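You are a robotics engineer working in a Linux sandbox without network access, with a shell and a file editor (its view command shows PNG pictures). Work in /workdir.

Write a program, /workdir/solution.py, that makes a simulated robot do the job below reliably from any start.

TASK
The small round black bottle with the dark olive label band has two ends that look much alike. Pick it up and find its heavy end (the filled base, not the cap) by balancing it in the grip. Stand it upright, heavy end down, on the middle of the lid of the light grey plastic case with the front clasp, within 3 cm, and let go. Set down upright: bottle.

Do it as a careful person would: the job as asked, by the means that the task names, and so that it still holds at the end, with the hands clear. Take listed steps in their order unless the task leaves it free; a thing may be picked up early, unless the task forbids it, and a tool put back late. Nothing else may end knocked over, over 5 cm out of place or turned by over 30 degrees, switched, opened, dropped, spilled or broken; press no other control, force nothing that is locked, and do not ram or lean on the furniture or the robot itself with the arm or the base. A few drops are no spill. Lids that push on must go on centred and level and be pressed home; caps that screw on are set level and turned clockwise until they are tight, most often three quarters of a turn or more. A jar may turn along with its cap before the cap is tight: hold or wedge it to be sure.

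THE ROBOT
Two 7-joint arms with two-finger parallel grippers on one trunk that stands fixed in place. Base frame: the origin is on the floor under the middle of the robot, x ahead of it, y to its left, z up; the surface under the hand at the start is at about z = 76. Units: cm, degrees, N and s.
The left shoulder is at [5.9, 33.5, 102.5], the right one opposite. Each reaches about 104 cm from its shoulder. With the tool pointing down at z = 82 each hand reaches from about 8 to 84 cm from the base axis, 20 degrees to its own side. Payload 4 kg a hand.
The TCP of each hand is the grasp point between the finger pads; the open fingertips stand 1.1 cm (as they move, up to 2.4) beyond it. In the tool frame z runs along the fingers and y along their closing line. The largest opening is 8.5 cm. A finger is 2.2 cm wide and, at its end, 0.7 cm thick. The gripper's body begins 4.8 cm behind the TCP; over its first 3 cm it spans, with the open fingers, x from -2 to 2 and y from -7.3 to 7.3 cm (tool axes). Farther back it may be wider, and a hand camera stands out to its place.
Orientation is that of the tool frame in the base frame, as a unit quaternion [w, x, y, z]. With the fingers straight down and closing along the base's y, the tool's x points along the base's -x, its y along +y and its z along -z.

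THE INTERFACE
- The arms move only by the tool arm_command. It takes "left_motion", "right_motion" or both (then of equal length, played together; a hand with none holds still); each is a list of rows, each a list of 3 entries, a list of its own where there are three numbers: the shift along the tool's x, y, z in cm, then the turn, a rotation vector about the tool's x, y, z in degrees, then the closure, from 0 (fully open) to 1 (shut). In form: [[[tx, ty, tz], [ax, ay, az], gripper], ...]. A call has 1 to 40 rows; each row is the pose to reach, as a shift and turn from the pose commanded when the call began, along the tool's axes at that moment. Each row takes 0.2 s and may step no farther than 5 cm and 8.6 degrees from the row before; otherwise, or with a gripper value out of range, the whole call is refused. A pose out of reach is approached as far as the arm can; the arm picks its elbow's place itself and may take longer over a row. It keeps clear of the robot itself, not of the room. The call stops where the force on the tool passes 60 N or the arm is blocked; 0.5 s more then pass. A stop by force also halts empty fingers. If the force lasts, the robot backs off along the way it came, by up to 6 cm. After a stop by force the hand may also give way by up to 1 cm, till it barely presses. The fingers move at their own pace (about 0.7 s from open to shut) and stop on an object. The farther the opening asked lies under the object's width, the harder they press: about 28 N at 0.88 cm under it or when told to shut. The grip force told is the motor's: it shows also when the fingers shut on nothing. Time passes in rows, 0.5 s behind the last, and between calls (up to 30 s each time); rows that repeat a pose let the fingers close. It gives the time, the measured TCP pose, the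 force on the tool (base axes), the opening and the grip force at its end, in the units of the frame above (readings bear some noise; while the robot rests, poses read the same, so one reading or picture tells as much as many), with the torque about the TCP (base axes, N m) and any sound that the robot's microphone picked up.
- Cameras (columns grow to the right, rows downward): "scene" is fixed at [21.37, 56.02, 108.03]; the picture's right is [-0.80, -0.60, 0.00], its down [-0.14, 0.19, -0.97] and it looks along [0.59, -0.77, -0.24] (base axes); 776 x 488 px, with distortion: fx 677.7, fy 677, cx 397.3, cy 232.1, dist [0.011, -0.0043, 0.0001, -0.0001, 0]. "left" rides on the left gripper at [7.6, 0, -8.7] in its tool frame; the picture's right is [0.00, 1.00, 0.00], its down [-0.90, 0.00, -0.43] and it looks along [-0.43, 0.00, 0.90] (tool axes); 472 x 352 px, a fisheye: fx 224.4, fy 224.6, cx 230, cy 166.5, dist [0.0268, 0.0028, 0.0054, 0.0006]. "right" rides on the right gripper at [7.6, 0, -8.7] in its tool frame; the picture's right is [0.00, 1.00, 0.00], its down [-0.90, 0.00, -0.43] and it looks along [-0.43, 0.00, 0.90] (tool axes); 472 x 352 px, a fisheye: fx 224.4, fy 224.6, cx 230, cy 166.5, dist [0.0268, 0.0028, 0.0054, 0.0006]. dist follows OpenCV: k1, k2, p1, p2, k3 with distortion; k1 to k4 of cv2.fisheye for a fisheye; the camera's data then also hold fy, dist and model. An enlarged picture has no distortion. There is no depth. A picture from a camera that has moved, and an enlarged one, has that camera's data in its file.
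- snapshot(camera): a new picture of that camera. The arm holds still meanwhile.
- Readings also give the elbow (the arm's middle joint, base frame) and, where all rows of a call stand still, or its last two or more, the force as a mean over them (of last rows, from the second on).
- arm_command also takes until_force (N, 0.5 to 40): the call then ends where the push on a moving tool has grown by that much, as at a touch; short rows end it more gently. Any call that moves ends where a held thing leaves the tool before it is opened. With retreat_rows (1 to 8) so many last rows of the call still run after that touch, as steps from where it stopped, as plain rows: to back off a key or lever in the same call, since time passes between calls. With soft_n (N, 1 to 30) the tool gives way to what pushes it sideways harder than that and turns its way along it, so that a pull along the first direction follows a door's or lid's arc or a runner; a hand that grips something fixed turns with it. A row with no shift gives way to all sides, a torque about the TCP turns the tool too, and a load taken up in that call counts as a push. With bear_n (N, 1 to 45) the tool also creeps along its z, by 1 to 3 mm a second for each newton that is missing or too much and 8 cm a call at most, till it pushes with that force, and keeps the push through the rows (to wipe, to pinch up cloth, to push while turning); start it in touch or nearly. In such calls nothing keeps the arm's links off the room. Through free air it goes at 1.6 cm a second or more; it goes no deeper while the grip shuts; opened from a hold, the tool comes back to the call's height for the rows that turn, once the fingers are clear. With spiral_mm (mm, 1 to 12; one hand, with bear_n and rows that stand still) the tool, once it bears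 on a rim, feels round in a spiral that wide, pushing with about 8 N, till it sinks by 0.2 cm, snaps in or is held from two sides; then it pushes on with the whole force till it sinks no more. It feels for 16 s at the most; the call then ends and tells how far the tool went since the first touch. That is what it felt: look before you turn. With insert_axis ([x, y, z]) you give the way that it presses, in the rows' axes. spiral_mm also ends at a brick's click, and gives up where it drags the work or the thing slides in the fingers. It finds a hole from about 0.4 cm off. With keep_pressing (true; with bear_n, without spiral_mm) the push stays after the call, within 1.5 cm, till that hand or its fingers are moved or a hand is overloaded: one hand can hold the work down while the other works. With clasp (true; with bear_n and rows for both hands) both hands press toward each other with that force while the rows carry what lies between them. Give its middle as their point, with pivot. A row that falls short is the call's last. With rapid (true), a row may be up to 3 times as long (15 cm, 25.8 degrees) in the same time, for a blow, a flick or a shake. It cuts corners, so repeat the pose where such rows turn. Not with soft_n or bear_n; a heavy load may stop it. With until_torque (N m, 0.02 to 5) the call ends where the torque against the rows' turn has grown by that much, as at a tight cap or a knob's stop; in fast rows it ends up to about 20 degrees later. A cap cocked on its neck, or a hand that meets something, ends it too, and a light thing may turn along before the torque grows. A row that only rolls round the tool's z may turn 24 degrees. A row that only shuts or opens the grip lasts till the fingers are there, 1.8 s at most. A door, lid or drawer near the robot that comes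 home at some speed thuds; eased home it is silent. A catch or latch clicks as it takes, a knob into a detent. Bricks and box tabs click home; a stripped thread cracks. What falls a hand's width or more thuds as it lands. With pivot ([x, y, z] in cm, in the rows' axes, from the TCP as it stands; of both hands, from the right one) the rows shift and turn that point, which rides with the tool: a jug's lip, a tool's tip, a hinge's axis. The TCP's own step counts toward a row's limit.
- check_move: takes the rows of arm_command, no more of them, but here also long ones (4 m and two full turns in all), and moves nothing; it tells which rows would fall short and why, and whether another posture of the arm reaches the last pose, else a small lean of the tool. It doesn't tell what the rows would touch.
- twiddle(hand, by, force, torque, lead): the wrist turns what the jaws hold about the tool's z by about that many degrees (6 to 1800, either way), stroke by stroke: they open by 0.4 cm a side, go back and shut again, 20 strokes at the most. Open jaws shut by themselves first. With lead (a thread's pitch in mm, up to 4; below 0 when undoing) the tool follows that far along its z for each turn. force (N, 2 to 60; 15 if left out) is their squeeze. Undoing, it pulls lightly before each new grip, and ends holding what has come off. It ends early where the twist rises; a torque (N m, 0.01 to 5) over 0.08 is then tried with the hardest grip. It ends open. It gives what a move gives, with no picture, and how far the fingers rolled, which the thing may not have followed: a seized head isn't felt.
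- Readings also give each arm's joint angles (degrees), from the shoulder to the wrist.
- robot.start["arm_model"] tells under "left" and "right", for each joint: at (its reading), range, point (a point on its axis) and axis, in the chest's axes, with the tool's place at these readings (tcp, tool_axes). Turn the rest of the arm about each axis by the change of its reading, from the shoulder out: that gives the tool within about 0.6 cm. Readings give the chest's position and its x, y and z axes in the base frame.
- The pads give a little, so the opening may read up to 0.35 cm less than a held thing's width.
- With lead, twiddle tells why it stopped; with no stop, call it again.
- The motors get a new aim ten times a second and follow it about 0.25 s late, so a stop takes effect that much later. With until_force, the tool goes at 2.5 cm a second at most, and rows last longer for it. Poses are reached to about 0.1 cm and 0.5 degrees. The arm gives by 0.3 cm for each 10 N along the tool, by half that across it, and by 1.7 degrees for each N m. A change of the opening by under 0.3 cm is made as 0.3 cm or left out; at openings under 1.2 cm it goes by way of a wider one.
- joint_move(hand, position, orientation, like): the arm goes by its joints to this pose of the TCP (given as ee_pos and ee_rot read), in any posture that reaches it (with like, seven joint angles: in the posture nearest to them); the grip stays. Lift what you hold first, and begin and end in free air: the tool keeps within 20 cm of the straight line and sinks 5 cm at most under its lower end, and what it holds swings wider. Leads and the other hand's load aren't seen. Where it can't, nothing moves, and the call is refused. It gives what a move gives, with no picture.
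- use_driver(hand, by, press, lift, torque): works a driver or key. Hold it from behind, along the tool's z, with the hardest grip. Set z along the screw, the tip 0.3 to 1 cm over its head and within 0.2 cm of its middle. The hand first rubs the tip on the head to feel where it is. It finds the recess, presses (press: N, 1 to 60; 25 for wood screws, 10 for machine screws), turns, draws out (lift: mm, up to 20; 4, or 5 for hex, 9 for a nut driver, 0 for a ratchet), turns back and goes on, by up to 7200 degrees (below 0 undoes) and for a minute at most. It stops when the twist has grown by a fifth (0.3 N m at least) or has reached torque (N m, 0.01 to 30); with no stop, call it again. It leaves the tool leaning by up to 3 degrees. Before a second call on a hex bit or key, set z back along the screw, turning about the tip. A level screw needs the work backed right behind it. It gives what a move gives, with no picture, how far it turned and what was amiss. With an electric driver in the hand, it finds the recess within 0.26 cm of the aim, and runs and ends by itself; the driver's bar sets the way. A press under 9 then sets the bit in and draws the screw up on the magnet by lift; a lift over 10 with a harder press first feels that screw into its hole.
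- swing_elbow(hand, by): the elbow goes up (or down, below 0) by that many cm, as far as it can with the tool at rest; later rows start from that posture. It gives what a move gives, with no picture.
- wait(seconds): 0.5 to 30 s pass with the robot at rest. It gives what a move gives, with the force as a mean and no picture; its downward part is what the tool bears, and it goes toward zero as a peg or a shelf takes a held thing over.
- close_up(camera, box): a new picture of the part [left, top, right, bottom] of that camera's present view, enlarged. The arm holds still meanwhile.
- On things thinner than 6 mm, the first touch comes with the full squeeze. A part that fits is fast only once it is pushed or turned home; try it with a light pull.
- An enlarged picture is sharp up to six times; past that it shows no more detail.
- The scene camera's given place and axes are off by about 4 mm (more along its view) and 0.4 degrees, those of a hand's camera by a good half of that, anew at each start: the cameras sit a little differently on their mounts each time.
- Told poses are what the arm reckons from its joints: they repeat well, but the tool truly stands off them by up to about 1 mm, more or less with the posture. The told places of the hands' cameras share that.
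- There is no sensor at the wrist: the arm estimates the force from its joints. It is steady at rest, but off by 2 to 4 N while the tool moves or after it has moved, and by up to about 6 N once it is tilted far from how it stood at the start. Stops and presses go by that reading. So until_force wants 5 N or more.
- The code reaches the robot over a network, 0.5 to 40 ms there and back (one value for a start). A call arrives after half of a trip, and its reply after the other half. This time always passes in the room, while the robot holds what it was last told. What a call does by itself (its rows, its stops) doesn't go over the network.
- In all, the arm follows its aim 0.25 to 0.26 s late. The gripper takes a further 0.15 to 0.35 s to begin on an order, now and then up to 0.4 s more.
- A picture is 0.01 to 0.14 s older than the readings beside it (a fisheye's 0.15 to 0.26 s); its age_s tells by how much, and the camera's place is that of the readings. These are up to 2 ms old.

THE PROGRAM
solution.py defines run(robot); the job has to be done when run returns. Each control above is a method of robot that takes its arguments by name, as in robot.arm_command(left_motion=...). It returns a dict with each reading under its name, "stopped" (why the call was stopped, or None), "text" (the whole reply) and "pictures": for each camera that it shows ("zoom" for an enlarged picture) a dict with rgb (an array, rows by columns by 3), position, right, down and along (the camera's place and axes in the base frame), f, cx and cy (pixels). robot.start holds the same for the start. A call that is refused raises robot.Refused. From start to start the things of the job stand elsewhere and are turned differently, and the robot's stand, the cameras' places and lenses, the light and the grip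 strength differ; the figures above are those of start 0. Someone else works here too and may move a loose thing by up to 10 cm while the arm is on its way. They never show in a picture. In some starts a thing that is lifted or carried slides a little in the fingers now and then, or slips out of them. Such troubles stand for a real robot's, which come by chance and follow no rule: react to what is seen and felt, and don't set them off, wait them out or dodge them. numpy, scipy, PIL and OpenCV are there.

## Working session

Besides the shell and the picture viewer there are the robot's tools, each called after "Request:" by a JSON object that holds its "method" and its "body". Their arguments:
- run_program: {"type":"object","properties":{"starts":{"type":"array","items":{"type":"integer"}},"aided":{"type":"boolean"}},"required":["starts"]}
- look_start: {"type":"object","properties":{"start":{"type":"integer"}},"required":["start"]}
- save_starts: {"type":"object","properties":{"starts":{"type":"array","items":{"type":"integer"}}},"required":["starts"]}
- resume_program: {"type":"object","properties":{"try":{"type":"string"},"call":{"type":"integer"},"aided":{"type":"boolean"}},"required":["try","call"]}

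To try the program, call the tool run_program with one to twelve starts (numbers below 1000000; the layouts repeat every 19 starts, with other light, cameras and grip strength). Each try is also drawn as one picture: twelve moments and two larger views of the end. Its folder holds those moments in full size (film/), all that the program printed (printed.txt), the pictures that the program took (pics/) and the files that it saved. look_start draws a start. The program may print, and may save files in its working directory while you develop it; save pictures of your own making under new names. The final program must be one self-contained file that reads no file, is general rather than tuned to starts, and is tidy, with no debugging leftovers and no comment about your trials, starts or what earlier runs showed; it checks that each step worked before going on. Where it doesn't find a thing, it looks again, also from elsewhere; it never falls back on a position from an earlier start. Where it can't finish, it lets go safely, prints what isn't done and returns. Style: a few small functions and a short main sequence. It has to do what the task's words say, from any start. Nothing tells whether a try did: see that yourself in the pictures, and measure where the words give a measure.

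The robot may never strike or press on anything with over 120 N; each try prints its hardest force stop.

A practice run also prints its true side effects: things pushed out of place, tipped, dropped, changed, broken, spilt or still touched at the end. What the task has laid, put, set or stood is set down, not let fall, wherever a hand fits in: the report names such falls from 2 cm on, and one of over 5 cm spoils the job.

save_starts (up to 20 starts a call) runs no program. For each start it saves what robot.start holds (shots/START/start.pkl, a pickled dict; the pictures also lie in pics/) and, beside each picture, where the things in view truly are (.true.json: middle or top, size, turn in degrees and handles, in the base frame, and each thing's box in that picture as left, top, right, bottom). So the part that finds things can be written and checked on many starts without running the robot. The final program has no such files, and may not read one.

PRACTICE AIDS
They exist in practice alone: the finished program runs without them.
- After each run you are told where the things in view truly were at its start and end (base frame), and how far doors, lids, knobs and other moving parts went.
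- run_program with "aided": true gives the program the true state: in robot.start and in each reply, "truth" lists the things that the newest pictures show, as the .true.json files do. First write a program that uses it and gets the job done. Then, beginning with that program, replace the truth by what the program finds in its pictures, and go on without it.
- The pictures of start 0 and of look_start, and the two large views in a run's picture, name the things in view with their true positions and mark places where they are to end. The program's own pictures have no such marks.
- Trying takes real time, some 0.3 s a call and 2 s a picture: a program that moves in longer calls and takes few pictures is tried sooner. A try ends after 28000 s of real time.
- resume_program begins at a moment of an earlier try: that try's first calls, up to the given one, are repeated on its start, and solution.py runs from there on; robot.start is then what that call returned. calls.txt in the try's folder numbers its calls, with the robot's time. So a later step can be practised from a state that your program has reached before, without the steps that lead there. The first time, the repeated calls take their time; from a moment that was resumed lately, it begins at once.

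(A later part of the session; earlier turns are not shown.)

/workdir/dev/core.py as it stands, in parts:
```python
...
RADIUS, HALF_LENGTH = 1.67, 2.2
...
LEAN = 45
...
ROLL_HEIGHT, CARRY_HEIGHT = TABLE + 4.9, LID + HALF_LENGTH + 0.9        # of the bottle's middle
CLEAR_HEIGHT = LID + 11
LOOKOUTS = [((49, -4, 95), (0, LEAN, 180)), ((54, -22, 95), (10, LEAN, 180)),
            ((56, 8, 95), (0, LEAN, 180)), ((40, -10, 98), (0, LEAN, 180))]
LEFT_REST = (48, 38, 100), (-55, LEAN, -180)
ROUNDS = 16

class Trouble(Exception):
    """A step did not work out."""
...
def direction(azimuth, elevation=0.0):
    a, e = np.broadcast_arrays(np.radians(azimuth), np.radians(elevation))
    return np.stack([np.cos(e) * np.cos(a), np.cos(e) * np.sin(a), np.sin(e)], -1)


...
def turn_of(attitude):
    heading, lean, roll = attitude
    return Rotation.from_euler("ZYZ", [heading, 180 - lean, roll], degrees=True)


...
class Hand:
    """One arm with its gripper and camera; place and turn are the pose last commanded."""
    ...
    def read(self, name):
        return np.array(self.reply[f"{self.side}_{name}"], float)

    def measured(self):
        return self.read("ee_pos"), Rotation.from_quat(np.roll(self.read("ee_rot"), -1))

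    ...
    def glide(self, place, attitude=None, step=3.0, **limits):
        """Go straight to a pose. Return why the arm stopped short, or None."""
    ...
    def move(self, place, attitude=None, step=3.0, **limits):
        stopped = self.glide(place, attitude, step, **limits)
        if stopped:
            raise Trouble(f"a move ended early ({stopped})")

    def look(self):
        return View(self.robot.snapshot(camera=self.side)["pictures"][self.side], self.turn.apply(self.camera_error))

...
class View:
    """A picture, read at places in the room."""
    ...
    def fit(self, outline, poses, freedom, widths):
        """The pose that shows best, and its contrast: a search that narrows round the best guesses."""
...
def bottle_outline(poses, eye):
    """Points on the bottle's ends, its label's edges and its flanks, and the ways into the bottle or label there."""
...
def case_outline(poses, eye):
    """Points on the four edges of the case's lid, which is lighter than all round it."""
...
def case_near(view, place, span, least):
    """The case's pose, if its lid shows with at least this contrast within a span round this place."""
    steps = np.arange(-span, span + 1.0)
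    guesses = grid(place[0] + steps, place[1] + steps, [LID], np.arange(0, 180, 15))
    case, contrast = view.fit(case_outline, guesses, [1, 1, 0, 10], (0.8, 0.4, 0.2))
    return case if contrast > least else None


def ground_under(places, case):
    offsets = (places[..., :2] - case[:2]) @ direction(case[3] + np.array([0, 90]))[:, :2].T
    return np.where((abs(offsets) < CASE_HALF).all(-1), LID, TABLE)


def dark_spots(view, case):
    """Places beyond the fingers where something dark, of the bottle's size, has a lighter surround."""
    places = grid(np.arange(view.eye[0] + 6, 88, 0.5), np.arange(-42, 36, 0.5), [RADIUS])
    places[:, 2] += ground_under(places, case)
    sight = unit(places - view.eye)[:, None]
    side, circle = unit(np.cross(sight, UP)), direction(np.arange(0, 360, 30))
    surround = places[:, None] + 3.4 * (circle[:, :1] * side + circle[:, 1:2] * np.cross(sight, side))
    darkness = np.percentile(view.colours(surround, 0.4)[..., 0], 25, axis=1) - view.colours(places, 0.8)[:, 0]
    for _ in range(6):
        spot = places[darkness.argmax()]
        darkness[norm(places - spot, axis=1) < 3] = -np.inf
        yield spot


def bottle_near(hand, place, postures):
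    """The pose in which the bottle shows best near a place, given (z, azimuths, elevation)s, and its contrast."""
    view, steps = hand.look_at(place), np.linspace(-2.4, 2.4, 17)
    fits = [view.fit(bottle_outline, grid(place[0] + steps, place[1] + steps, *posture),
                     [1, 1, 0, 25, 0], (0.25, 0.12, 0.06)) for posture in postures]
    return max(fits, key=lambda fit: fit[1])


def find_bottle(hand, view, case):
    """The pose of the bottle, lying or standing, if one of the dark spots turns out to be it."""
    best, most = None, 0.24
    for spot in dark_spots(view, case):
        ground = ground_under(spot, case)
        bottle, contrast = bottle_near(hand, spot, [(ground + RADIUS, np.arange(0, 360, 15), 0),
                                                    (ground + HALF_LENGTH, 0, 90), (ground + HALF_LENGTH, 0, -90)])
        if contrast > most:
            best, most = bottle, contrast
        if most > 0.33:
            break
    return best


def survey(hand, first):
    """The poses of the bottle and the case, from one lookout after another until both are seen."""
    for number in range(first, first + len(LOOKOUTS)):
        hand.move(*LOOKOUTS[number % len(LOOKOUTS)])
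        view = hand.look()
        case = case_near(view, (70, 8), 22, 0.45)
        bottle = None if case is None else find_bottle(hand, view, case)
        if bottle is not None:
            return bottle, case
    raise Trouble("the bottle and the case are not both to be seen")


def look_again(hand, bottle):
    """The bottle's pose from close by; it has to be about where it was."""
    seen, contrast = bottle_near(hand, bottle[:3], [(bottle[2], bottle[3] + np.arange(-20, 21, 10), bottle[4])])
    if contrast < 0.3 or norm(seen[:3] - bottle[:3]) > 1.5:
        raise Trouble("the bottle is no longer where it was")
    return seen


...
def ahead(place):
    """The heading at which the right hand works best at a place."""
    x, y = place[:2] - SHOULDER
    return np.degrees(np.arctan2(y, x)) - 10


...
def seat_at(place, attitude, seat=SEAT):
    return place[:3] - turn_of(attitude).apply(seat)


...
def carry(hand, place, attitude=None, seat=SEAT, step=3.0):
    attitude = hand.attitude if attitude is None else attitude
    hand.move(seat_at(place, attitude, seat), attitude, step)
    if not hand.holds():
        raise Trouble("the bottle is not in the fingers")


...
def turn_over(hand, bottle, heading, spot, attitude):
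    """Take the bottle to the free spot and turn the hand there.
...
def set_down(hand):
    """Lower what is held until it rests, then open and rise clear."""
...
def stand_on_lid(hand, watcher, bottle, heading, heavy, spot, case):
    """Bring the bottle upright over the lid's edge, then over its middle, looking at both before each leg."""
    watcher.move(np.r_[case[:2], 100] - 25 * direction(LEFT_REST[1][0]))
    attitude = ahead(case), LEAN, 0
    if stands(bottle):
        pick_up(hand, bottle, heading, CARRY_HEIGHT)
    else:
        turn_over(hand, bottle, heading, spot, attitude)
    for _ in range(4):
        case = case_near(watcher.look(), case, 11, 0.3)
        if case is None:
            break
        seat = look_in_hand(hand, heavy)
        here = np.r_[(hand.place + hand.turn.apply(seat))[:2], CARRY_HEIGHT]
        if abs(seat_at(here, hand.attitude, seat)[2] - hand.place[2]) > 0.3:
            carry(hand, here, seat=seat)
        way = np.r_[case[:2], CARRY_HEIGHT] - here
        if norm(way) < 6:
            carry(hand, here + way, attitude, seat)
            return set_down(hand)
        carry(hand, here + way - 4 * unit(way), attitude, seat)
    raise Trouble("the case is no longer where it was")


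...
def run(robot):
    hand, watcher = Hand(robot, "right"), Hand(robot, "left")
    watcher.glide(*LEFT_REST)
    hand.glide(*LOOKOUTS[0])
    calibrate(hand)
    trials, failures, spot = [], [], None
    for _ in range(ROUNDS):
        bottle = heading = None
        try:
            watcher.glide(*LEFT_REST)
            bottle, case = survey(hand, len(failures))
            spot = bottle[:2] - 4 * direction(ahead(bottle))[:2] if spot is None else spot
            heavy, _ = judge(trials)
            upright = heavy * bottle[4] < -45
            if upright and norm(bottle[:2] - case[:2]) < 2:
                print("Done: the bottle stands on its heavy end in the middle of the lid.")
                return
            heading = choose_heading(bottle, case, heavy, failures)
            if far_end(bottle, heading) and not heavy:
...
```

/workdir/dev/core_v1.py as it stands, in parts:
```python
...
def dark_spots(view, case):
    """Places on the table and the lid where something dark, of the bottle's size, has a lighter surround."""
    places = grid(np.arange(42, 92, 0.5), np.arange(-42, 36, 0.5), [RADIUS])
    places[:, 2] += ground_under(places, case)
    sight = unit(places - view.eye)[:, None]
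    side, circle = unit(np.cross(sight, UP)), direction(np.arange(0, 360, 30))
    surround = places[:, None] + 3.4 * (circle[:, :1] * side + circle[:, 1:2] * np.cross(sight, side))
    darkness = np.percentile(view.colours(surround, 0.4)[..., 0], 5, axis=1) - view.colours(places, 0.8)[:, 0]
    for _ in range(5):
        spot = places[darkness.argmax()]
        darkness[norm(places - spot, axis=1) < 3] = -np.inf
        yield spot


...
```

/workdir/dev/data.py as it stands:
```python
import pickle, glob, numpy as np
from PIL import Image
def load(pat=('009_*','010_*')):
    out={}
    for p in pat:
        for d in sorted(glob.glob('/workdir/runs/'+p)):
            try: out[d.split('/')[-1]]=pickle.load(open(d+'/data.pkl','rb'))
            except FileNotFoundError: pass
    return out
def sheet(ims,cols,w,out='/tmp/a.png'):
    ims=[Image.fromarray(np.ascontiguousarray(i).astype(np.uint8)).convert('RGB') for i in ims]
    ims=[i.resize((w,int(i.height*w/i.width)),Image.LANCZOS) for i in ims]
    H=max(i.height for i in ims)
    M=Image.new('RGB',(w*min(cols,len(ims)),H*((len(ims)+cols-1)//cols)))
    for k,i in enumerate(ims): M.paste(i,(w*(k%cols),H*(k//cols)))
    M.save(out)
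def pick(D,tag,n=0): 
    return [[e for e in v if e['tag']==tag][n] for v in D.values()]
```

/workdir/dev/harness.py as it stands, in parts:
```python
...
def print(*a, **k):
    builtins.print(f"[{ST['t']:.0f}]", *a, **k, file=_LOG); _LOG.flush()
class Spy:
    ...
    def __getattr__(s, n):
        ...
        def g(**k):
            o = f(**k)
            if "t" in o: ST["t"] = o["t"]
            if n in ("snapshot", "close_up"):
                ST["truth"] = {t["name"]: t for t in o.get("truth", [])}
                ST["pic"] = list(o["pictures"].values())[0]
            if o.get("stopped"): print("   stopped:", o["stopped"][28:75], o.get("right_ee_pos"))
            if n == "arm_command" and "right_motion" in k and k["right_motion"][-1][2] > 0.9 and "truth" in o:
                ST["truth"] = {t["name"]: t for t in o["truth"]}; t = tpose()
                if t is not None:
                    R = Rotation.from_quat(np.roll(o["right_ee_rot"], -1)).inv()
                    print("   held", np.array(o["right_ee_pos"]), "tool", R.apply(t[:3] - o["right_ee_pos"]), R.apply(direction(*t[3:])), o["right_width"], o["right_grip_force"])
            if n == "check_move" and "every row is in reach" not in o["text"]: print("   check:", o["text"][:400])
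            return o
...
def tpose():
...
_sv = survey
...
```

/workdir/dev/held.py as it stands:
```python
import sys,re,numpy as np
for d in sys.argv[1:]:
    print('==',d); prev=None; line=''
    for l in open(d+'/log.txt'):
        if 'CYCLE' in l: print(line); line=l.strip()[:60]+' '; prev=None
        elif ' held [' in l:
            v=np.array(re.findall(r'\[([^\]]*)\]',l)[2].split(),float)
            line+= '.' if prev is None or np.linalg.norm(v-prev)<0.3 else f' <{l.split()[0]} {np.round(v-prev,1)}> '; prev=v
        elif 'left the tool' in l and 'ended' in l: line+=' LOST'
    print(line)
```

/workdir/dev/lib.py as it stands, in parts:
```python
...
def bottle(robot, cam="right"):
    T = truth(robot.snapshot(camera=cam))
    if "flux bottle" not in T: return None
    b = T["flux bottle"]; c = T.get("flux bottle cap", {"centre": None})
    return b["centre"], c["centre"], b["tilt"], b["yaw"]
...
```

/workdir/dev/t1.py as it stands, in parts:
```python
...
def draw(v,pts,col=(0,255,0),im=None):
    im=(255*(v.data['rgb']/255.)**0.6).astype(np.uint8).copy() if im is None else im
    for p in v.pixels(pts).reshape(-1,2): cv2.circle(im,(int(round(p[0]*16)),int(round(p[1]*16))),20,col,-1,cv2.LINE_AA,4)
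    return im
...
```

```bash
cd /workdir/runs; grep -m1 check 021_start44/log.txt; grep -m1 check 021_start45/log.txt; head -12 021_start44/calls.txt | cut -c1-200; python3 ../dev/held.py 018_* 016_* 017_*; grep -E "held|stopped" 021_start45/log.txt 021_start49/log.txt 020_start36/log.txt 020_start40/log.txt| cut -c1-170 | head -40
python3 - <<'E'
import pickle,glob,numpy as np
np.set_printoptions(precision=0,suppress=True,linewidth=200)
for f in sorted(glob.glob('/workdir/shots/*/start.pkl'),key=lambda f:int(f.split('/')[-2])):
    s=pickle.load(open(f,'rb')); print(f.split('/')[-2],np.array(s['right_ee_pos']),np.array(s['right_joint angles']),np.array(s['left_ee_pos']),np.array(s['left_joint angles']))
for side in ('right','left'): print([j['range'] for j in s['arm_model'][side]['joints']] if 'joints' in s['arm_model'][side] else s['arm_model'][side])
E
```

```text
[10]    check: right hand would fall short: row 11, 12, 13, 14, 15, 16, 17 (row 11: joint 6, 7 at its end (1 is at the shoulder); short by 1.1 cm and 7.0 degrees; another posture of the arm reaches the last pose)
[274]    check: right hand would fall short: row 12, 13 (row 12: joint 7 at its end (1 is at the shoulder); short by 1.1 cm and 1.0 degrees; another posture of the arm reaches the last pose)
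1 0.0 s check_move
2 4.8 s arm_command
3 4.8 s check_move
4 9.6 s arm_command
5 9.6 s check_move
6 9.6 s snapshot
7 9.7 s close_up
8 9.9 s check_move
9 10.8 s arm_command
10 10.9 s check_move
11 12.0 s arm_command
12 12.1 s check_move
== 018_start23

[8] CYCLE 0 [ 67.9  -16.58  77.64  -3.    -1.  ] ............
[48] CYCLE 1 [ 67.9  -16.43  77.64  -3.    -1.  ] ............
[87] CYCLE 2 [ 68.   -16.38  77.7   -3.     0.  ] ............
[126] CYCLE 3 [ 68.   -16.38  77.7   -3.     0.  ] ............
[165] CYCLE 4 [ 68.   -16.28  77.64  -3.    -1.  ] ............
[203] CYCLE 5 [ 68.   -16.28  77.7   -3.     0.  ] ............
== 018_start24

[8] CYCLE 0 [72.9  -6.58 77.64 -3.   -1.  ] ............
[48] CYCLE 1 [72.9  -6.58 77.64 -3.   -1.  ] ............
[87] CYCLE 2 [72.9  -6.68 77.64 -3.   -1.  ] ............
[126] CYCLE 3 [73.   -6.79 77.64 -4.   -1.  ] ............
[164] CYCLE 4 [72.95 -6.94 77.64 -4.   -1.  ] ............
[203] CYCLE 5 [73.   -6.99 77.64 -4.   -1.  ] ............
== 018_start32

[8] CYCLE 0 [72.9  -6.58 77.64 -3.   -1.  ] ......... <[41] [-0.9  0.   1.1]> ..
[48] CYCLE 1 [72.99 -6.49 77.7  -9.    0.  ] ..... <[65] [ 1.7 -2.6  5.9]>  LOST
[68] CYCLE 2 [  71.2   -4.8   78.2 -109.   -90. ] ... <[88] [-1.5  9.6  6.6]>  LOST
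[91] CYCLE 3 [ 75.32   6.53  77.7  -38.     0.  ] 
[98] CYCLE 4 [ 75.32   6.53  77.7  -38.     0.  ] 
[101] CYCLE 5 [ 75.32   6.53  77.7  -38.     0.  ] 
== 018_start35

[8] CYCLE 0 [ 62.9  -16.58  77.64  -3.    -1.  ] .. <[21] [-4.4  1.8  6.5]>  LOST
[25] CYCLE 1 [ 67.69 -21.2   77.7   86.42   0.  ] 
[31] CYCLE 2 [ 67.69 -21.2   77.7   86.42   0.  ] 
[34] CYCLE 3 [ 67.69 -21.2   77.7   86.42   0.  ] 
[36] CYCLE 4 [ 67.69 -21.2   77.7   86.42   0.  ] 
[38] CYCLE 5 [ 67.69 -21.2   77.7   86.42   0.  ] 
== 016_start32
......... <[168] [-0.2  2.3  6.8]> 
== 017_start32
......................
021_start45/log.txt:[255]    stopped: ): the held thing left the tool; the commanded  [58.11, -12.75, 81.93]
021_start45/log.txt:[255] Starting over: a move ended early (stopped in row 6 (right hand): the held thing left the tool; the commanded pose is now the measured one).
021_start49/log.txt:[167]    stopped: ): the held thing left the tool; the commanded  [68.29, -12.61, 81.96]
021_start49/log.txt:[167] Starting over: a move ended early (stopped in row 5 (right hand): the held thing left the tool; the commanded pose is now the measured one).
021_start49/log.txt:[206]    stopped: d): the force on the tool changed by as much as [76.0, 7.65, 83.21]
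021_start49/log.txt:[208]    stopped: ): the force on the tool changed by as much as  [75.92, 7.59, 83.19]
020_start36/log.txt:[204]    held [71.77 -6.05 78.73] tool [0.06 0.06 1.54] [ 0.69 -0.    0.72] 3.28 36.6
020_start36/log.txt:[205]    held [71.82 -5.98 81.94] tool [0.02 0.03 1.51] [ 0.69 -0.    0.72] 3.28 36.9
020_start36/log.txt:[207]    held [67.98 -7.81 82.  ] tool [ 0.01 -0.04  1.59] [ 0.69 -0.    0.72] 3.28 36.6
020_start36/log.txt:[209]    stopped: ): the held thing left the tool; the commanded  [68.02, -7.79, 81.95]
020_start36/log.txt:[209]    held [68.02 -7.79 81.95] tool [-3.7  -0.72  3.93] [0.68 0.4  0.62] 0.0 30.2
020_start36/log.txt:[209] Starting over: a move ended early (stopped in row 4 (right hand): the held thing left the tool; the commanded pose is now the measured one).
020_start36/log.txt:[233]    held [ 69.91 -10.81  78.67] tool [0.01 0.   1.39] [ 0.69 -0.01  0.72] 3.28 36.7
020_start36/log.txt:[235]    held [ 69.88 -10.79  81.88] tool [0.03 0.01 1.43] [ 0.69 -0.01  0.72] 3.28 36.7
020_start36/log.txt:[236]    held [68.04 -7.84 81.97] tool [-0.16  0.02  1.49] [0.64 0.02 0.76] 3.28 36.4
020_start36/log.txt:[240]    held [68.04 -7.82 81.93] tool [-0.12  0.03  1.43] [0.75 0.02 0.66] 3.28 36.8
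020_start36/log.txt:[241]    held [68.02 -7.86 84.1 ] tool [-0.18  0.02  1.52] [0.64 0.03 0.77] 3.28 36.9
020_start36/log.txt:[243]    held [71.73 10.56 84.16] tool [-0.16  0.01  1.51] [0.65 0.03 0.76] 3.28 36.2
020_start36/log.txt:[245]    held [72.58 14.45 84.11] tool [-0.09  0.04  1.52] [0.65 0.03 0.76] 3.28 36.5
020_start36/log.txt:[248]    stopped: d): the force on the tool changed by as much as [72.55, 14.48, 83.27]
020_start36/log.txt:[248]    held [72.55 14.48 83.27] tool [-0.09  0.04  1.45] [0.75 0.02 0.66] 3.28 36.6
020_start36/log.txt:[250]    stopped: ): the force on the tool changed by as much as  [72.54, 14.47, 83.27]
020_start36/log.txt:[250]    held [72.54 14.47 83.27] tool [-0.09  0.04  1.46] [0.76 0.02 0.65] 3.28 36.7
020_start40/log.txt:[179]    held [ 66.95 -16.73  78.67] tool [ 0.05 -0.03  1.44] [ 0.69 -0.01  0.72] 3.28 40.8
020_start40/log.txt:[181]    held [ 66.96 -16.68  81.95] tool [ 0.03 -0.02  1.44] [ 0.71 -0.01  0.71] 3.28 41.2
020_start40/log.txt:[182]    held [ 62.82 -17.47  81.93] tool [-0.15 -0.04  1.51] [ 0.66 -0.01  0.76] 3.28 40.6
020_start40/log.txt:[186]    held [ 62.78 -17.43  81.94] tool [-0.12  0.01  1.88] [ 0.72 -0.    0.69] 3.28 40.8
020_start40/log.txt:[188]    held [ 62.85 -17.48  84.43] tool [-0.09  0.08  1.84] [ 0.72 -0.    0.69] 3.28 40.7
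020_start40/log.txt:[190]    held [67.68  1.57 84.41] tool [-0.14  0.    1.85] [ 0.72 -0.    0.69] 3.28 40.5
020_start40/log.txt:[191]    held [68.95  5.54 84.32] tool [-0.09  0.05  1.82] [ 0.72 -0.    0.69] 3.28 40.5
020_start40/log.txt:[194]    stopped: d): the force on the tool changed by as much as [68.89, 5.56, 83.45]
020_start40/log.txt:[194]    held [68.89  5.56 83.45] tool [-0.1   0.01  1.88] [ 0.72 -0.    0.69] 3.28 41.1
020_start40/log.txt:[196]    stopped: ): the force on the tool changed by as much as  [68.93, 5.54, 83.45]
020_start40/log.txt:[196]    held [68.93  5.54 83.45] tool [-0.1   0.06  1.86] [0.71 0.   0.71] 3.28 40.9
0 [ 57. -26.  95.] [-22.  43. -56.  79.  36.  76. 145.] [ 50.  21. 103.] [-10.  26. -38.  83.  16.  77. 150.]
1 [ 55. -28.  96.] [-29.  46. -67.  83.  42.  79. 141.] [ 52.  17. 104.] [-14.  36. -62.  74.  32.  87. 135.]
2 [ 48. -25. 106.] [-31.  33. -73.  82.  32.  87. 140.] [51. 18. 99.] [-17.  39. -62.  84.  34.  78. 133.]
3 [ 52. -16.  99.] [ -4.  33. -41.  80.  21.  75. 142.] [ 50.  21. 106.] [ -3.  23. -28.  78.  10.  81. 156.]
4 [ 50. -22. 105.] [-20.  28. -54.  81.  23.  82. 146.] [52. 16. 97.] [ -3.  34. -40.  82.  22.  72. 141.]
5 [ 52. -17. 102.] [ -7.  32. -44.  78.  22.  79. 143.] [50. 21. 97.] [-24.  43. -71.  89.  41.  78. 129.]
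6 [ 48. -26. 102.] [-35.  38. -78.  89.  38.  84. 134.] [51. 18. 95.] [ -9.  35. -46.  87.  26.  69. 139.]
7 [ 48. -26. 104.] [-35.  37. -78.  87.  36.  85. 136.] [ 52.  16. 100.] [  3.  30. -28.  80.  14.  74. 148.]
8 [ 48. -26.  99.] [-25.  28. -53.  92.  23.  72. 148.] [ 49.  23. 103.] [-13.  24. -37.  86.  15.  76. 154.]
9 [ 53. -24. 100.] [-21.  36. -56.  81.  30.  78. 145.] [51. 19. 99.] [ -5.  29. -34.  85.  16.  71. 149.]
10 [ 56. -29.  98.] [-28.  42. -62.  80.  37.  79. 146.] [ 48.  25. 103.] [-14.  22. -36.  87.  13.  75. 156.]
11 [ 51. -19. 104.] [-11.  30. -48.  78.  22.  82. 144.] [ 52.  17. 103.] [ -6.  31. -44.  76.  22.  81. 143.]
12 [ 44. -13. 105.] [  2.  21. -37.  84.  13.  79. 140.] [54. 32. 97.] [-27.  34. -47.  84.  25.  72. 158.]
13 [ 55. -23.  95.] [-19.  40. -54.  83.  33.  74. 142.] [ 50.  21. 104.] [ -6.  24. -32.  81.  13.  79. 153.]
14 [ 52. -17. 102.] [ -8.  32. -45.  79.  22.  78. 142.] [ 51.  17. 101.] [ -5.  30. -40.  80.  19.  77. 145.]
15 [ 50. -22. 102.] [-22.  33. -62.  84.  29.  80. 139.] [ 51.  19. 101.] [ -9.  29. -42.  81.  20.  77. 146.]
16 [ 46. -29. 104.] [-43.  37. -85.  90.  37.  87. 137.] [ 44.  14. 105.] [ -3.  21. -42.  86.  14.  79. 140.]
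17 [ 53. -14.  96.] [ -2.  37. -42.  81.  25.  72. 138.] [ 49.  23. 105.] [-22.  27. -54.  82.  22.  81. 147.]
18 [ 48. -26. 104.] [-35.  36. -78.  87.  35.  86. 137.] [52. 17. 99.] [ -3.  30. -36.  82.  18.  74. 146.]
{'at': [-35.44, 36.09, -78.28, 86.71, 35.36, 85.79, 136.78], 'range': [[-175.0, 175.0], [-126.0, 126.0], [-175.0, 175.0], [2.0, 145.0], [-175.0, 175.0], [-117.0, 117.0], [-175.0, 175.0]], 'point': [[6.0, -33.0, -12.84], [5.69, -33.44, 0.0], [15.41, -41.14, 17.0], [25.17, -47.93, 34.37], [40.01, -33.32, 33.21], [47.71, -26.09, 32.44], [47.71, -26.08, 15.7]], 'axis': [[0.0, 0.0, 1.0], [0.5799, 0.8147, 0.0], [-0.4799, 0.3416, -0.8081], [-0.5269, 0.6243, 0.5768], [-0.7279, -0.6818, 0.073], [-0.6836, 0.7298, -0.0005], [-0.0006, 0.0001, 1.0]], 'slides': [False, False, False, False, False, False, False], 'tcp': [47.72, -26.08, 1.49], 'tool_axes': [[-1.0, 0.0016, -0.0006], [0.0016, 1.0, -0.0001], [0.0006, -0.0001, -1.0]]}
{'at': [-2.92, 30.51, -35.97, 81.68, 18.08, 73.61, 145.66], 'range': [[-175.0, 175.0], [-126.0, 126.0], [-175.0, 175.0], [2.0, 145.0], [-175.0, 175.0], [-117.0, 117.0], [-175.0, 175.0]], 'point': [[6.0, 33.0, -12.84], [5.97, 33.54, 0.0], [16.61, 34.72, 18.12], [26.98, 34.73, 36.44], [43.19, 22.91, 30.75], [51.57, 17.16, 27.77], [51.56, 17.13, 11.02]], 'axis': [[0.0, 0.0, -1.0], [-0.051, 0.9987, 0.0], [0.507, 0.0259, 0.8615], [0.4642, 0.834, -0.2982], [0.792, -0.5416, -0.2819], [0.5643, 0.8255, -0.0006], [-0.0001, -0.0006, -1.0]], 'slides': [False, False, False, False, False, False, False], 'tcp': [51.56, 17.13, -3.18], 'tool_axes': [[-1.0, 0.0003, 0.0001], [0.0003, 1.0, -0.0006], [-0.0001, -0.0006, -1.0]]}
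```

```bash
cd /workdir/dev; cat > x4.py <<'E'
def J(h): return np.round(h.read("joint angles")).astype(int).tolist()
def run(robot):
  robot = Spy(robot)
  hand, w = Hand(robot, "right"), Hand(robot, "left"); print("start", J(hand))
  w.glide(*LEFT_REST); print("left", J(w))
  hand.move(*LOOKOUTS[0]); print("look0", J(hand))
  hand.look(); bottle = tpose()
  spot = bottle[:2] - 4 * direction(ahead(bottle))[:2]
  try:
    turn_over(hand, bottle, bottle[3], spot, (22, LEAN, 180)); print("spot180", J(hand))
    for k in range(16):
        hand.move(hand.place, (22, LEAN, 180 * (k % 2)))
        if k < 2: print("roll", J(hand))
    for turn in (-55, 75):
        print("turn", turn, hand.glide(seat_at(np.r_[spot, CARRY_HEIGHT], (ahead(spot) + turn, LEAN, 180)), (ahead(spot) + turn, LEAN, 180)), J(hand))
    carry(hand, np.r_[spot, CARRY_HEIGHT], (0, LEAN, 180))
  except Trouble as t: print(t)
  set_down(hand)
  for L in LOOKOUTS + LOOKOUTS[:1]: print(hand.glide(*L), J(hand))
E
cat core.py harness.py x4.py > ../solution.py
```

```text
(no output)
```

Request:
{"method": "run_program", "body": {"starts": [23,24], "aided": true}}

```text
start 23: the program ran to its end; ended at 122 s after 86 calls; force stops 0; side effects: none; picture: runs/022_start23/film.png
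truly, at the start (base frame, cm): flux bottle middle [68.1, -16.6, 77.6], turned -93.0 degrees; socket set case middle [71.4, 3.9, 78.0], turned -176.0 degrees; flux bottle cap middle [66.5, -16.5, 77.7], turned -93.0 degrees; desk display middle [77.0, -17.0, 81.0], turned -91.0 degrees; extension cord middle [87.0, -25.3, 76.4]
truly, at the end (base frame, cm): flux bottle middle [64.1, -16.9, 77.6], turned -89.0 degrees; socket set case middle [71.4, 3.9, 78.0], turned -176.0 degrees; flux bottle cap middle [62.5, -16.9, 77.7], turned -89.0 degrees; desk display middle [77.0, -17.0, 81.0], turned -91.0 degrees; black patch cable middle [83.3, 44.1, 76.3]
truly, parts that move: near clamp screw turns from 720 (shut) to 0 (open) degrees: 0 at the start, 0 to 0 on the way, 0 at the end; wire stripper handle turns from 0 (shut) to 18 (open) degrees: 0 at the start, 0 to 0 on the way, 0 at the end; clamp strap slides from 2 (shut) to 0 (open) mm: 0.1 at the start, 0.1 to 0.1 on the way, 0.1 at the end; white dimmer knob turns from 0 (shut) to 300 (open) degrees: 0 at the start, 0 to 0 on the way, 0 at the end; second plate screw turns from 1080 (shut) to 0 (open) degrees: 1080 at the start, 1080 to 1080 on the way, 1080 at the end

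start 24: the program ran to its end; ended at 121 s after 86 calls; force stops 0; side effects: none; picture: runs/022_start24/film.png
truly, at the start (base frame, cm): flux bottle middle [73.1, -6.6, 77.6], turned -93.0 degrees; socket set case middle [73.2, 13.7, 78.0], turned -151.0 degrees; flux bottle cap middle [71.5, -6.5, 77.7], turned -93.0 degrees; desk display middle [82.0, -7.0, 81.0], turned -91.0 degrees
truly, at the end (base frame, cm): flux bottle middle [69.1, -7.5, 77.6], turned -90.0 degrees; socket set case middle [73.2, 13.7, 78.0], turned -151.0 degrees; flux bottle cap middle [67.5, -7.5, 77.7], turned -90.0 degrees; desk display middle [82.0, -7.0, 81.0], turned -91.0 degrees
truly, parts that move: wire stripper handle turns from 0 (shut) to 18 (open) degrees: 0 at the start, 0 to 0 on the way, 0 at the end; spinner wheel turns from 0 (shut) to 360 (open) degrees: -0 at the start, -0 to -0 on the way, -0 at the end; white dimmer knob turns from 0 (shut) to 300 (open) degrees: 0 at the start, 0 to 0 on the way, 0 at the end; clamp strap slides from 2 (shut) to 0 (open) mm: 0.1 at the start, 0.1 to 0.1 on the way, 0.1 at the end; near clamp screw turns from 720 (shut) to 0 (open) degrees: 0 at the start, 0 to 0 on the way, 0 at the end
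```

```bash
cd /workdir/runs; for s in 23 24; do grep -v -E " held |near" 022_start$s/log.txt | cut -c1-220; grep " held " 022_start$s/log.txt | sed -E 's/.*tool (\[[^]]*\]).*/\1/' | tr -d '\n' | tr -s ' '; echo; done
```

```text
[0] start [-34, 33, -60, 88, 29, 75, 150]
[10] left [-32, 18, 8, 112, -53, 67, 125]
[17] look0 [52, 22, -3, 118, 79, 36, -120]
[34] spot180 [-11, 48, -33, 120, 159, 29, -138]
[38] roll [-1, 44, -18, 120, 176, 27, 19]
[40] roll [-33, 80, -81, 119, 132, 62, -80]
[85] turn -55 None [6, 75, -72, 84, 104, 106, -134]
[90] turn 75 None [-17, 53, -17, 84, 138, -50, -64]
[94] >> set_down
[105]    stopped: d): the force on the tool changed by as much as [62.89, -16.95, 78.65]
[107]    stopped: ): the force on the tool changed by as much as  [62.89, -16.94, 78.65]
[113] None [6, 52, -80, 117, 98, 89, -123]
[115] None [-39, 55, -94, 131, 109, 68, -96]
[118] None [19, 60, -74, 90, 103, 88, -108]
[120] None [2, 44, -93, 131, 86, 93, -133]
[122] None [6, 54, -82, 117, 99, 90, -122]
[-0.03 -0.1 1.34][-0.07 -0.11 1.4 ][-0.06 -0.13 1.38][-0.03 -0.15 1.39][-0.05 0.11 1.4 ][ 0.14 -0.06 1.38][-0.07 0.15 1.41][ 0.08 -0.08 1.44][-0.13 0.13 1.41][ 0.06 -0.01 1.37][-0.16 0.12 1.36][0.07 0.01 1.43][-0.14 0.16 1.4 ][ 0.07 -0.01 1.44][-0.21 0.12 1.41][ 0.11 -0.01 1.36][-0.21 0.1 1.39][0.05 0.01 1.4 ][-0.16 0.14 1.45][ 0.04 -0.01 1.4 ][-0.05 -0.07 1.42][-0.01 -0.08 1.55][-0.02 -0.04 1.38][ 0.02 -0.1 1.39][ 0.02 -0.13 1.44][ 0.04 -0.11 1.39][ 0. -0.15 1.43]
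[0] start [-18, 32, -55, 83, 26, 78, 142]
[10] left [-69, 24, -41, 111, -38, 53, 110]
[17] look0 [57, 23, 4, 119, 77, 34, -120]
[35] spot180 [10, 48, -18, 105, 151, 20, -143]
[38] roll [21, 46, -2, 106, 176, 17, 4]
[41] roll [-15, 70, -66, 104, 126, 50, -89]
[83] turn -55 None [16, 80, -75, 65, 114, 105, -119]
[88] turn 75 None [-23, 90, -95, 64, 57, 65, 54]
[92] >> set_down
[104]    stopped: d): the force on the tool changed by as much as [68.04, -7.37, 78.74]
[106]    stopped: ): the force on the tool changed by as much as  [68.06, -7.33, 78.77]
[112] None [99, 35, 67, 120, -7, 10, -40]
[114] None [40, 15, 30, 133, 24, -12, -29]
[117] None [87, 46, 55, 93, -5, 25, -48]
[119] None [129, 28, 93, 134, 6, 12, -50]
[121] None [98, 34, 65, 120, 1, 10, -48]
[-0. 0.09 1.33][-0.06 0.02 1.37][-0.01 0.02 1.39][-0.04 0.02 1.37][-0.1 0.01 1.31][-0.08 0.04 1.4 ][-0.05 -0.02 1.37][-0.09 0.04 1.4 ][-0.06 -0.06 1.36][-0.05 0.01 1.36][-0.1 -0.02 1.36][-0.04 0. 1.39][-0.04 -0.03 1.42][-0.09 0.01 1.38][-0.07 -0.05 1.39][-0.04 0. 1.4 ][-0.08 -0.06 1.43][-0.1 0.05 1.35][-0.09 -0.01 1.44][-0.08 0.03 1.42][-0.06 0.03 1.44][-0.1 0. 1.44][-0.11 0.05 1.46][-0.12 0.03 1.42][-0.16 0.01 1.43][-0.18 0.03 1.38][-0.1 0.06 1.43]
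```

```bash
cd /workdir/dev; cat > /tmp/v.py <<'E'
import sys; sys.path.insert(0,'/workdir/dev')
from data import *; from core import *; from t1 import draw
E=load(['020_start36'])['020_start36']
e=[e for e in E if e['tag']=='case' and e['out'][1]<0.3][0]; v=View(e['pic'],0); ims=[draw(v,case_outline(e['out'][0][None],v.eye)[0])]
E=load(['021_start45'])['021_start45']
ims.append([e for e in E if e['tag']=='survey'][2]['pic']['rgb'])
L=[e for e in E if e['tag']=='near' and len(e['postures'])>1]
ims.append(L[4]['pic']['rgb']); e=L[7]; v=View(e['pic'],e['err']); ims.append(draw(v,bottle_outline(e['out'][0][None],v.eye)[0]))
sheet(ims,4,400)
E
python3 /tmp/v.py
```

```text
(no output)
```

View /tmp/a.png

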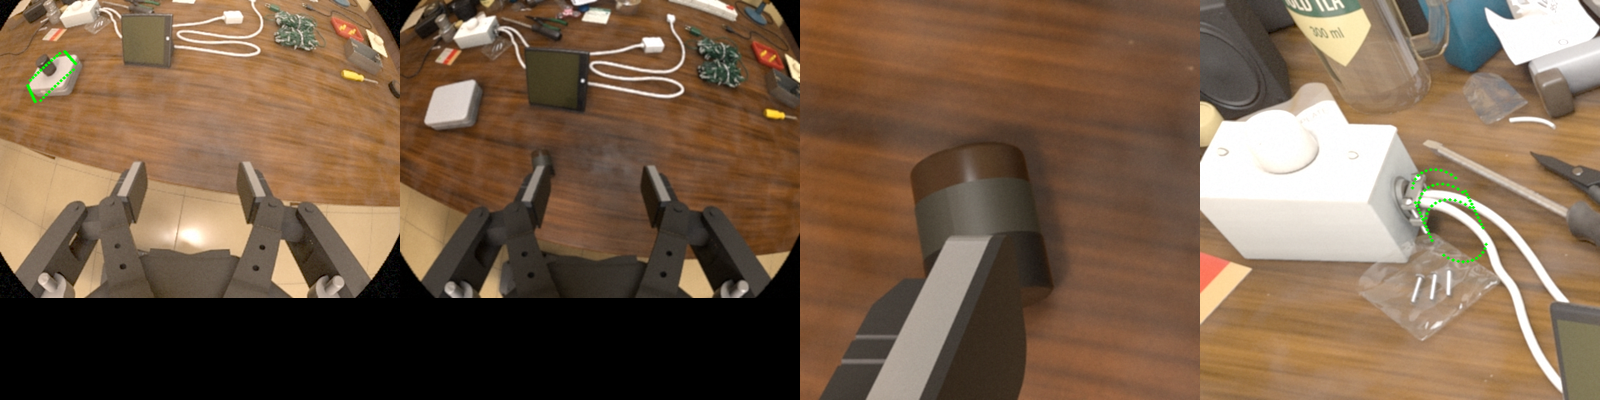

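```bash
cd /workdir/dev; python3 - <<'E'
s=open('core.py').read()
def rep(a,b):
    global s
    assert s.count(a)==1,(s.count(a),a)
    s=s.replace(a,b)
def between(a,b,new):
    global s
    i=s.index(a); j=s.index(b,i) if b else len(s)
    s=s[:i]+new+s[j:]
between('LOOKOUTS = ','ROUNDS =','''LOOKOUTS = [(49, -4, 95), (40, -12, 97), (52, 12, 95), (52, -26, 95)]
LOOKING = (0, LEAN, 180)
LEFT_REST, WATCHING = (48, 38, 100), (-55, LEAN, -180)
POSTURES = {"right": [5, 48, -70, 117, 97, 80, -120], "left": [-32, 18, 8, 112, -53, 67, 125]}     # clear of joint limits
''')
rep('''    def look(self):
''','''    def travel(self, place, attitude):
        """Rise into free air and go to a pose there by the joints, which also restores the arm's posture."""
        self.glide(np.r_[self.place[:2], max(self.place[2], 97)])
        try:
            self.reply = self.robot.joint_move(hand=self.side, position=np.array(place, float).tolist(), like=POSTURES[self.side],
                                               orientation=np.roll(turn_of(attitude).as_quat(), 1).tolist())
        except self.robot.Refused:
            return self.glide(place, attitude)
        (self.place, self.turn), self.attitude = self.measured(), np.array(attitude)

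    def look(self):
''')
rep("np.arange(view.eye[0] + 6, 88, 0.5)","np.arange(view.eye[0] + 6, 85, 0.5)")
rep("    for _ in range(6):\n        spot =","    for _ in range(5):\n        spot =")
between('def find_bottle','def look_again','''def survey(hand):
    """The poses of the bottle and the case. The fainter the best sighting, the more lookouts are tried first."""
    case, sightings = None, []
    for lookout, least in zip(LOOKOUTS, (0.33, 0.3, 0.27, 0.24)):
        hand.travel(lookout, LOOKING)
        view = hand.look()
        case = case_near(view, (70, 8), 22, 0.45) if case is None else case
        if case is None:
            continue
        for spot in dark_spots(view, case):
            ground = ground_under(spot, case)
            sightings.append(bottle_near(hand, spot, [(ground + RADIUS, np.arange(0, 360, 15), 0),
                                                      (ground + HALF_LENGTH, 0, 90), (ground + HALF_LENGTH, 0, -90)]))
        bottle, contrast = max(sightings, key=lambda fit: fit[1])
        if contrast > least:
            return bottle, case
    raise Trouble(f"the {'case' if case is None else 'bottle'} is not to be seen")


''')
rep("watcher.move(np.r_[case[:2], 100] - 25 * direction(LEFT_REST[1][0]))","watcher.glide(np.r_[case[:2], LEFT_REST[2]] - 25 * direction(WATCHING[0]), WATCHING)")
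rep('''    watcher.glide(*LEFT_REST)
    hand.glide(*LOOKOUTS[0])
''','''    watcher.travel(LEFT_REST, WATCHING)
    hand.travel(LOOKOUTS[0], LOOKING)
''')
rep("            watcher.glide(*LEFT_REST)\n","            watcher.glide(LEFT_REST, WATCHING)\n")
rep("survey(hand, len(failures))","survey(hand)")
open('core.py','w').write(s)
s=open('harness.py').read()
rep('''def survey(hand, first):
    o = _sv(hand, first); p, r = hand.measured(); print("   drift", p - hand.place, (r * hand.turn.inv()).as_rotvec(degrees=True)); return o''','''def survey(hand):
    o = _sv(hand); print("   joints", np.round(hand.read("joint angles")), hand.place, (hand.turn * turn_of(LOOKING).inv()).as_rotvec(degrees=True)); return o''')
rep('''            o = f(**k)
''','''            try: o = f(**k)
            except s.r.Refused as e: print("   REFUSED", n, e); raise
            if n == "joint_move": print("   jm", k["hand"], np.round(o[k["hand"] + "_joint angles"]), o["text"][:60].replace("\\n", " "))
''')
open('harness.py','w').write(s)
E
cat > x4.py <<'E'
def J(h): return np.round(h.read("joint angles")).astype(int).tolist()
def run(robot):
  robot = Spy(robot)
  hand, w = Hand(robot, "right"), Hand(robot, "left"); print("start", J(hand), hand.place, J(w), w.place)
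  w.travel(LEFT_REST, WATCHING)
  for L in LOOKOUTS: hand.travel(L, LOOKING); print(hand.place)
  def ok(place, att):
    start, goal = np.r_[hand.place, hand.attitude], np.r_[place, att]
    back = hand.turn.inv()
    rows = [[back.apply(p[:3] - hand.place).tolist(), (back * turn_of(p[3:])).as_rotvec(degrees=True).tolist(), 0] for p in np.linspace(start, goal, 25)[1:]]
    t = robot.r.check_move(right_motion=rows)["text"]
    return "." if "every row is in reach" in t else t.split("(")[1].split(":")[1][:16].replace("joint ", "j").replace(" at its end", "").strip()[:5]
  hand.travel(LOOKOUTS[0], LOOKING)
  for roll in (180, 0):
    print("roll", roll, "turns", list(range(-80, 81, 20)))
    for p in [(52, -25), (52, -5), (52, 12), (64, -30), (64, -10), (64, 14), (74, -28), (74, -8), (74, 14), (82, 0), (82, 20)]:
        p = np.r_[p, 91.]
        print(p, " ".join(f"{ok(p, (ahead(p) + t, LEAN, roll)):>5}" for t in range(-80, 81, 20)))
  for p, t in (((72, -7, 91), -18), ((60, -16, 91), -10)):
    hand.travel(LOOKOUTS[0], LOOKING); p = np.array(p, float)
    for att, q in (((ahead(p) + t, LEAN, 180), p), ((22, LEAN, 180), p), ((22, LEAN, 0), p), ((22, LEAN, 0), p + [3, 22, 0])): print(hand.glide(q, att), J(hand))
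  hand.travel(LOOKOUTS[0], LOOKING)
E
cat core.py harness.py x4.py > ../solution.py
```

```text
(no output)
```

Request:
{"method": "run_program", "body": {"starts": [44], "aided": true}}

```text
start 44: the program ran to its end; ended at 82 s after 241 calls; force stops 0; side effects: none; picture: runs/023_start44/film.png
truly, at the start (base frame, cm): flux bottle middle [68.1, -16.6, 77.6], turned -93.0 degrees; socket set case middle [68.1, 4.6, 78.0], turned 128.0 degrees; flux bottle cap middle [66.5, -16.5, 77.7], turned -93.0 degrees; desk display middle [77.0, -17.0, 81.0], turned -91.0 degrees; extension cord middle [87.0, -25.3, 76.4]; string light bundle middle [89.6, -51.2, 78.2], turned -78.0 degrees
truly, at the end (base frame, cm): flux bottle middle [68.1, -16.6, 77.6], turned -93.0 degrees; socket set case middle [68.1, 4.6, 78.0], turned 128.0 degrees; flux bottle cap middle [66.5, -16.5, 77.7], turned -93.0 degrees; desk display middle [77.0, -17.0, 81.0], turned -91.0 degrees; black patch cable middle [83.3, 44.1, 76.3]
truly, parts that move: white dimmer knob turns from 0 (shut) to 300 (open) degrees: 0 at the start, 0 to 0 on the way, 0 at the end; near clamp screw turns from 720 (shut) to 0 (open) degrees: 0 at the start, 0 to 0 on the way, 0 at the end; clamp strap slides from 2 (shut) to 0 (open) mm: 0.1 at the start, 0.1 to 0.1 on the way, 0.1 at the end; wire stripper handle turns from 0 (shut) to 18 (open) degrees: 0 at the start, 0 to 0 on the way, 0 at the end
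```

```bash
cd /workdir/runs; cut -c1-200 023_start44/log.txt
```

```text
[0] start [39, 40, 70, 91, -38, 76, -144] [ 52.71 -33.89  95.74] [-14, 27, -46, 81, 19, 81, 148] [ 49.87  21.45 104.4 ]
[1]    jm left [-34.  18.   6. 112. -53.  66. 124.] t: 5.3 left_ee_pos: [47.96, 38.01, 100.01] left_ee_rot: [0.1
[6]    jm right [   8.   44.  -70.  117.   95.   77. -123.] t: 13.7 left_ee_pos: [47.96, 38.0, 100.02] left_ee_rot: [0.1
[14] [49.01 -3.97 94.99]
[15]    jm right [  -2.   31.  -84.  134.   86.   75. -132.] t: 16.2 left_ee_pos: [47.96, 37.99, 100.0] left_ee_rot: [0.1
[16] [ 40.   -12.05  97.07]
[17]    jm right [  32.   51.  -55.   87.   90.   77. -112.] t: 20.0 left_ee_pos: [47.96, 38.01, 100.02] left_ee_rot: [0.
[20] [51.99 12.06 94.98]
[21]    jm right [ -35.   25.  -65.  135.  112.   39. -119.] t: 24.6 left_ee_pos: [47.96, 37.99, 100.01] left_ee_rot: [0.
[25] [ 51.98 -26.03  94.96]
[26]    jm right [   8.   44.  -71.  117.   95.   77. -123.] t: 28.6 left_ee_pos: [47.96, 38.01, 100.02] left_ee_rot: [0.
[29] roll 180 turns [-80, -60, -40, -20, 0, 20, 40, 60, 80]
[29] [ 52. -25.  91.]     .     .     .     .     .     .     .     .     .
[29] [52. -5. 91.]     .     .     .     .     .     .     .     .     .
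[29] [52. 12. 91.]     .     .     .     .     .     .     .     .     .
[29] [ 64. -30.  91.]     .     .     .     .     .     .     .     .     .
[29] [ 64. -10.  91.]     .     .     .     .     .     .     .     .     .
[29] [64. 14. 91.] j4 at     .     .     .     .     .     .     .     .
[29] [ 74. -28.  91.]     .     .     .     .     .     .     .     .     .
[29] [74. -8. 91.] j4 at     .     .     .     .     .     .     .     .
[29] [74. 14. 91.] j4 at j4 at     .     .     .     .     .     . j4 at
[29] [82.  0. 91.] j4 at j4 at     .     .     .     .     .     . j4 at
[29] [82. 20. 91.] j4 at j4 at j4 at j4 at     .     . j4 at j4 at j4 at
[29] roll 0 turns [-80, -60, -40, -20, 0, 20, 40, 60, 80]
[29] [ 52. -25.  91.]     .     .     .     . j6, 7     . j4 at j4 at j4 at
[29] [52. -5. 91.]     .     .     .     .     .     .     .     .     .
[29] [52. 12. 91.]     .     .     . the a     .     .     .     .     .
[29] [ 64. -30.  91.]     .     .     .     .     .     .     .     .     .
[29] [ 64. -10.  91.]     .     .     .     .     .     .     .     .     .
[29] [64. 14. 91.] j4 at     .     .     .     .     .     .     .     .
[29] [ 74. -28.  91.]     .     .     .     .     .     .     .     .     .
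[29] [74. -8. 91.] j4 at     .     .     .     .     .     .     .     .
[29] [74. 14. 91.] j4 at j4 at     . j7 at     .     .     .     . j4 at
[29] [82.  0. 91.] j4 at j4 at     .     .     .     .     .     . j4 at
[29] [82. 20. 91.] j4 at j4 at j4 at j4, 5 j7 at j4 at j4 at j4 at j4 at
[38]    jm right [   9.   43.  -70.  117.   95.   77. -123.] t: 38.4 left_ee_pos: [47.96, 38.0, 100.01] left_ee_rot: [0.1
[41] None [2, 59, -61, 86, 103, 66, -99]
[43] None [-13, 59, -66, 94, 106, 43, -74]
[47] None [1, 45, -34, 95, 97, 18, 97]
[49] None [24, 61, -38, 60, 77, 39, 118]
[50]    jm right [   8.   44.  -70.  117.   95.   76. -123.] t: 63.5 left_ee_pos: [47.96, 38.01, 100.01] left_ee_rot: [0.
[66] None [-13, 49, -66, 118, 109, 64, -115]
[67] None [-30, 49, -70, 122, 119, 42, -95]
[70] None [0, 28, -20, 122, 166, 15, 24]
[72] None [58, 40, 28, 98, 122, -3, 36]
[74]    jm right [   8.   44.  -71.  117.   95.   77. -123.] t: 82.3 left_ee_pos: [47.96, 38.0, 100.01] left_ee_rot: [0.1
```

```bash
cd /workdir/dev; cat > x5.py <<'E'
import collections
def run(robot):
  robot = Spy(robot)
  hand, w = Hand(robot, "right"), Hand(robot, "left")
  w.travel(LEFT_REST, WATCHING); hand.travel(LOOKOUTS[0], LOOKING)
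  def ok(ways):
    back = hand.turn.inv(); P = [np.r_[hand.place, hand.attitude]]
    for q, a in ways:
        g = np.r_[seat_at(np.array(q, float), a), a]; n = int(abs(g - P[-1])[3:].sum() / 25) + 1
        P += list(np.linspace(P[-1], g, n + 1)[1:])
    rows = [[back.apply(p[:3] - hand.place).tolist(), (back * turn_of(p[3:])).as_rotvec(degrees=True).tolist(), 0.6] for p in P[1:]]
    t = robot.r.check_move(right_motion=rows)["text"]
    return "." if "every row is in reach" in t else t.split("(")[1].split(":")[1][:16].replace("joint ", "j").replace(" at its end", "").strip()[:5]
  rng = np.random.default_rng(0); cases = []
  for k in range(60):
    b = np.array([rng.choice([63, 68, 73]), rng.choice([-6.6, -11.6, -16.6])]); c = b + [rng.uniform(0, 5), rng.uniform(20, 23)]
    d = direction(rng.uniform(0, 360))[:2] * rng.uniform(4, 10) * (k >= 20)
    spot = b - 4 * direction(ahead(b))[:2]
    cases.append((b + d * (k % 2), c + d * (1 - k % 2), spot, -3 + rng.uniform(-40, 40) * (k >= 20) * (k % 2)))
  for off in (0, -10, -20):
    out = []
    for b, c, spot, h in cases:
        a, e = (h, LEAN, 180), ahead(c) + off
        r = ok([((*b, 91), a), ((*b, 77.7), a), ((*b, 81), a), ((*spot, 81), (e, LEAN, 180)), ((*spot, 81), (e, LEAN, 0)), ((*spot, 83), (e, LEAN, 0)), ((*c, 83), (e, LEAN, 0)), ((*c, 90), (e, LEAN, 0))])
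        out.append(r if r == "." else f"<{r} {b.round()} {c.round()}>")
    print(off, "".join(out))
E
cat core.py harness.py x5.py > ../solution.py
```

```text
(no output)
```

Request:
{"method": "run_program", "body": {"starts": [44], "aided": true}}

```text
start 44: the program ran to its end; ended at 21 s after 186 calls; force stops 0; side effects: none; picture: runs/024_start44/film.png
truly, at the start (base frame, cm): flux bottle middle [68.1, -16.6, 77.6], turned -93.0 degrees; socket set case middle [68.1, 4.6, 78.0], turned 128.0 degrees; flux bottle cap middle [66.5, -16.5, 77.7], turned -93.0 degrees; desk display middle [77.0, -17.0, 81.0], turned -91.0 degrees; extension cord middle [87.0, -25.3, 76.4]; string light bundle middle [89.6, -51.2, 78.2], turned -78.0 degrees
truly, at the end (base frame, cm): flux bottle middle [68.1, -16.6, 77.6], turned -93.0 degrees; socket set case middle [68.1, 4.6, 78.0], turned 128.0 degrees; flux bottle cap middle [66.5, -16.5, 77.7], turned -93.0 degrees; desk display middle [77.0, -17.0, 81.0], turned -91.0 degrees; black patch cable middle [83.3, 44.1, 76.3]
```

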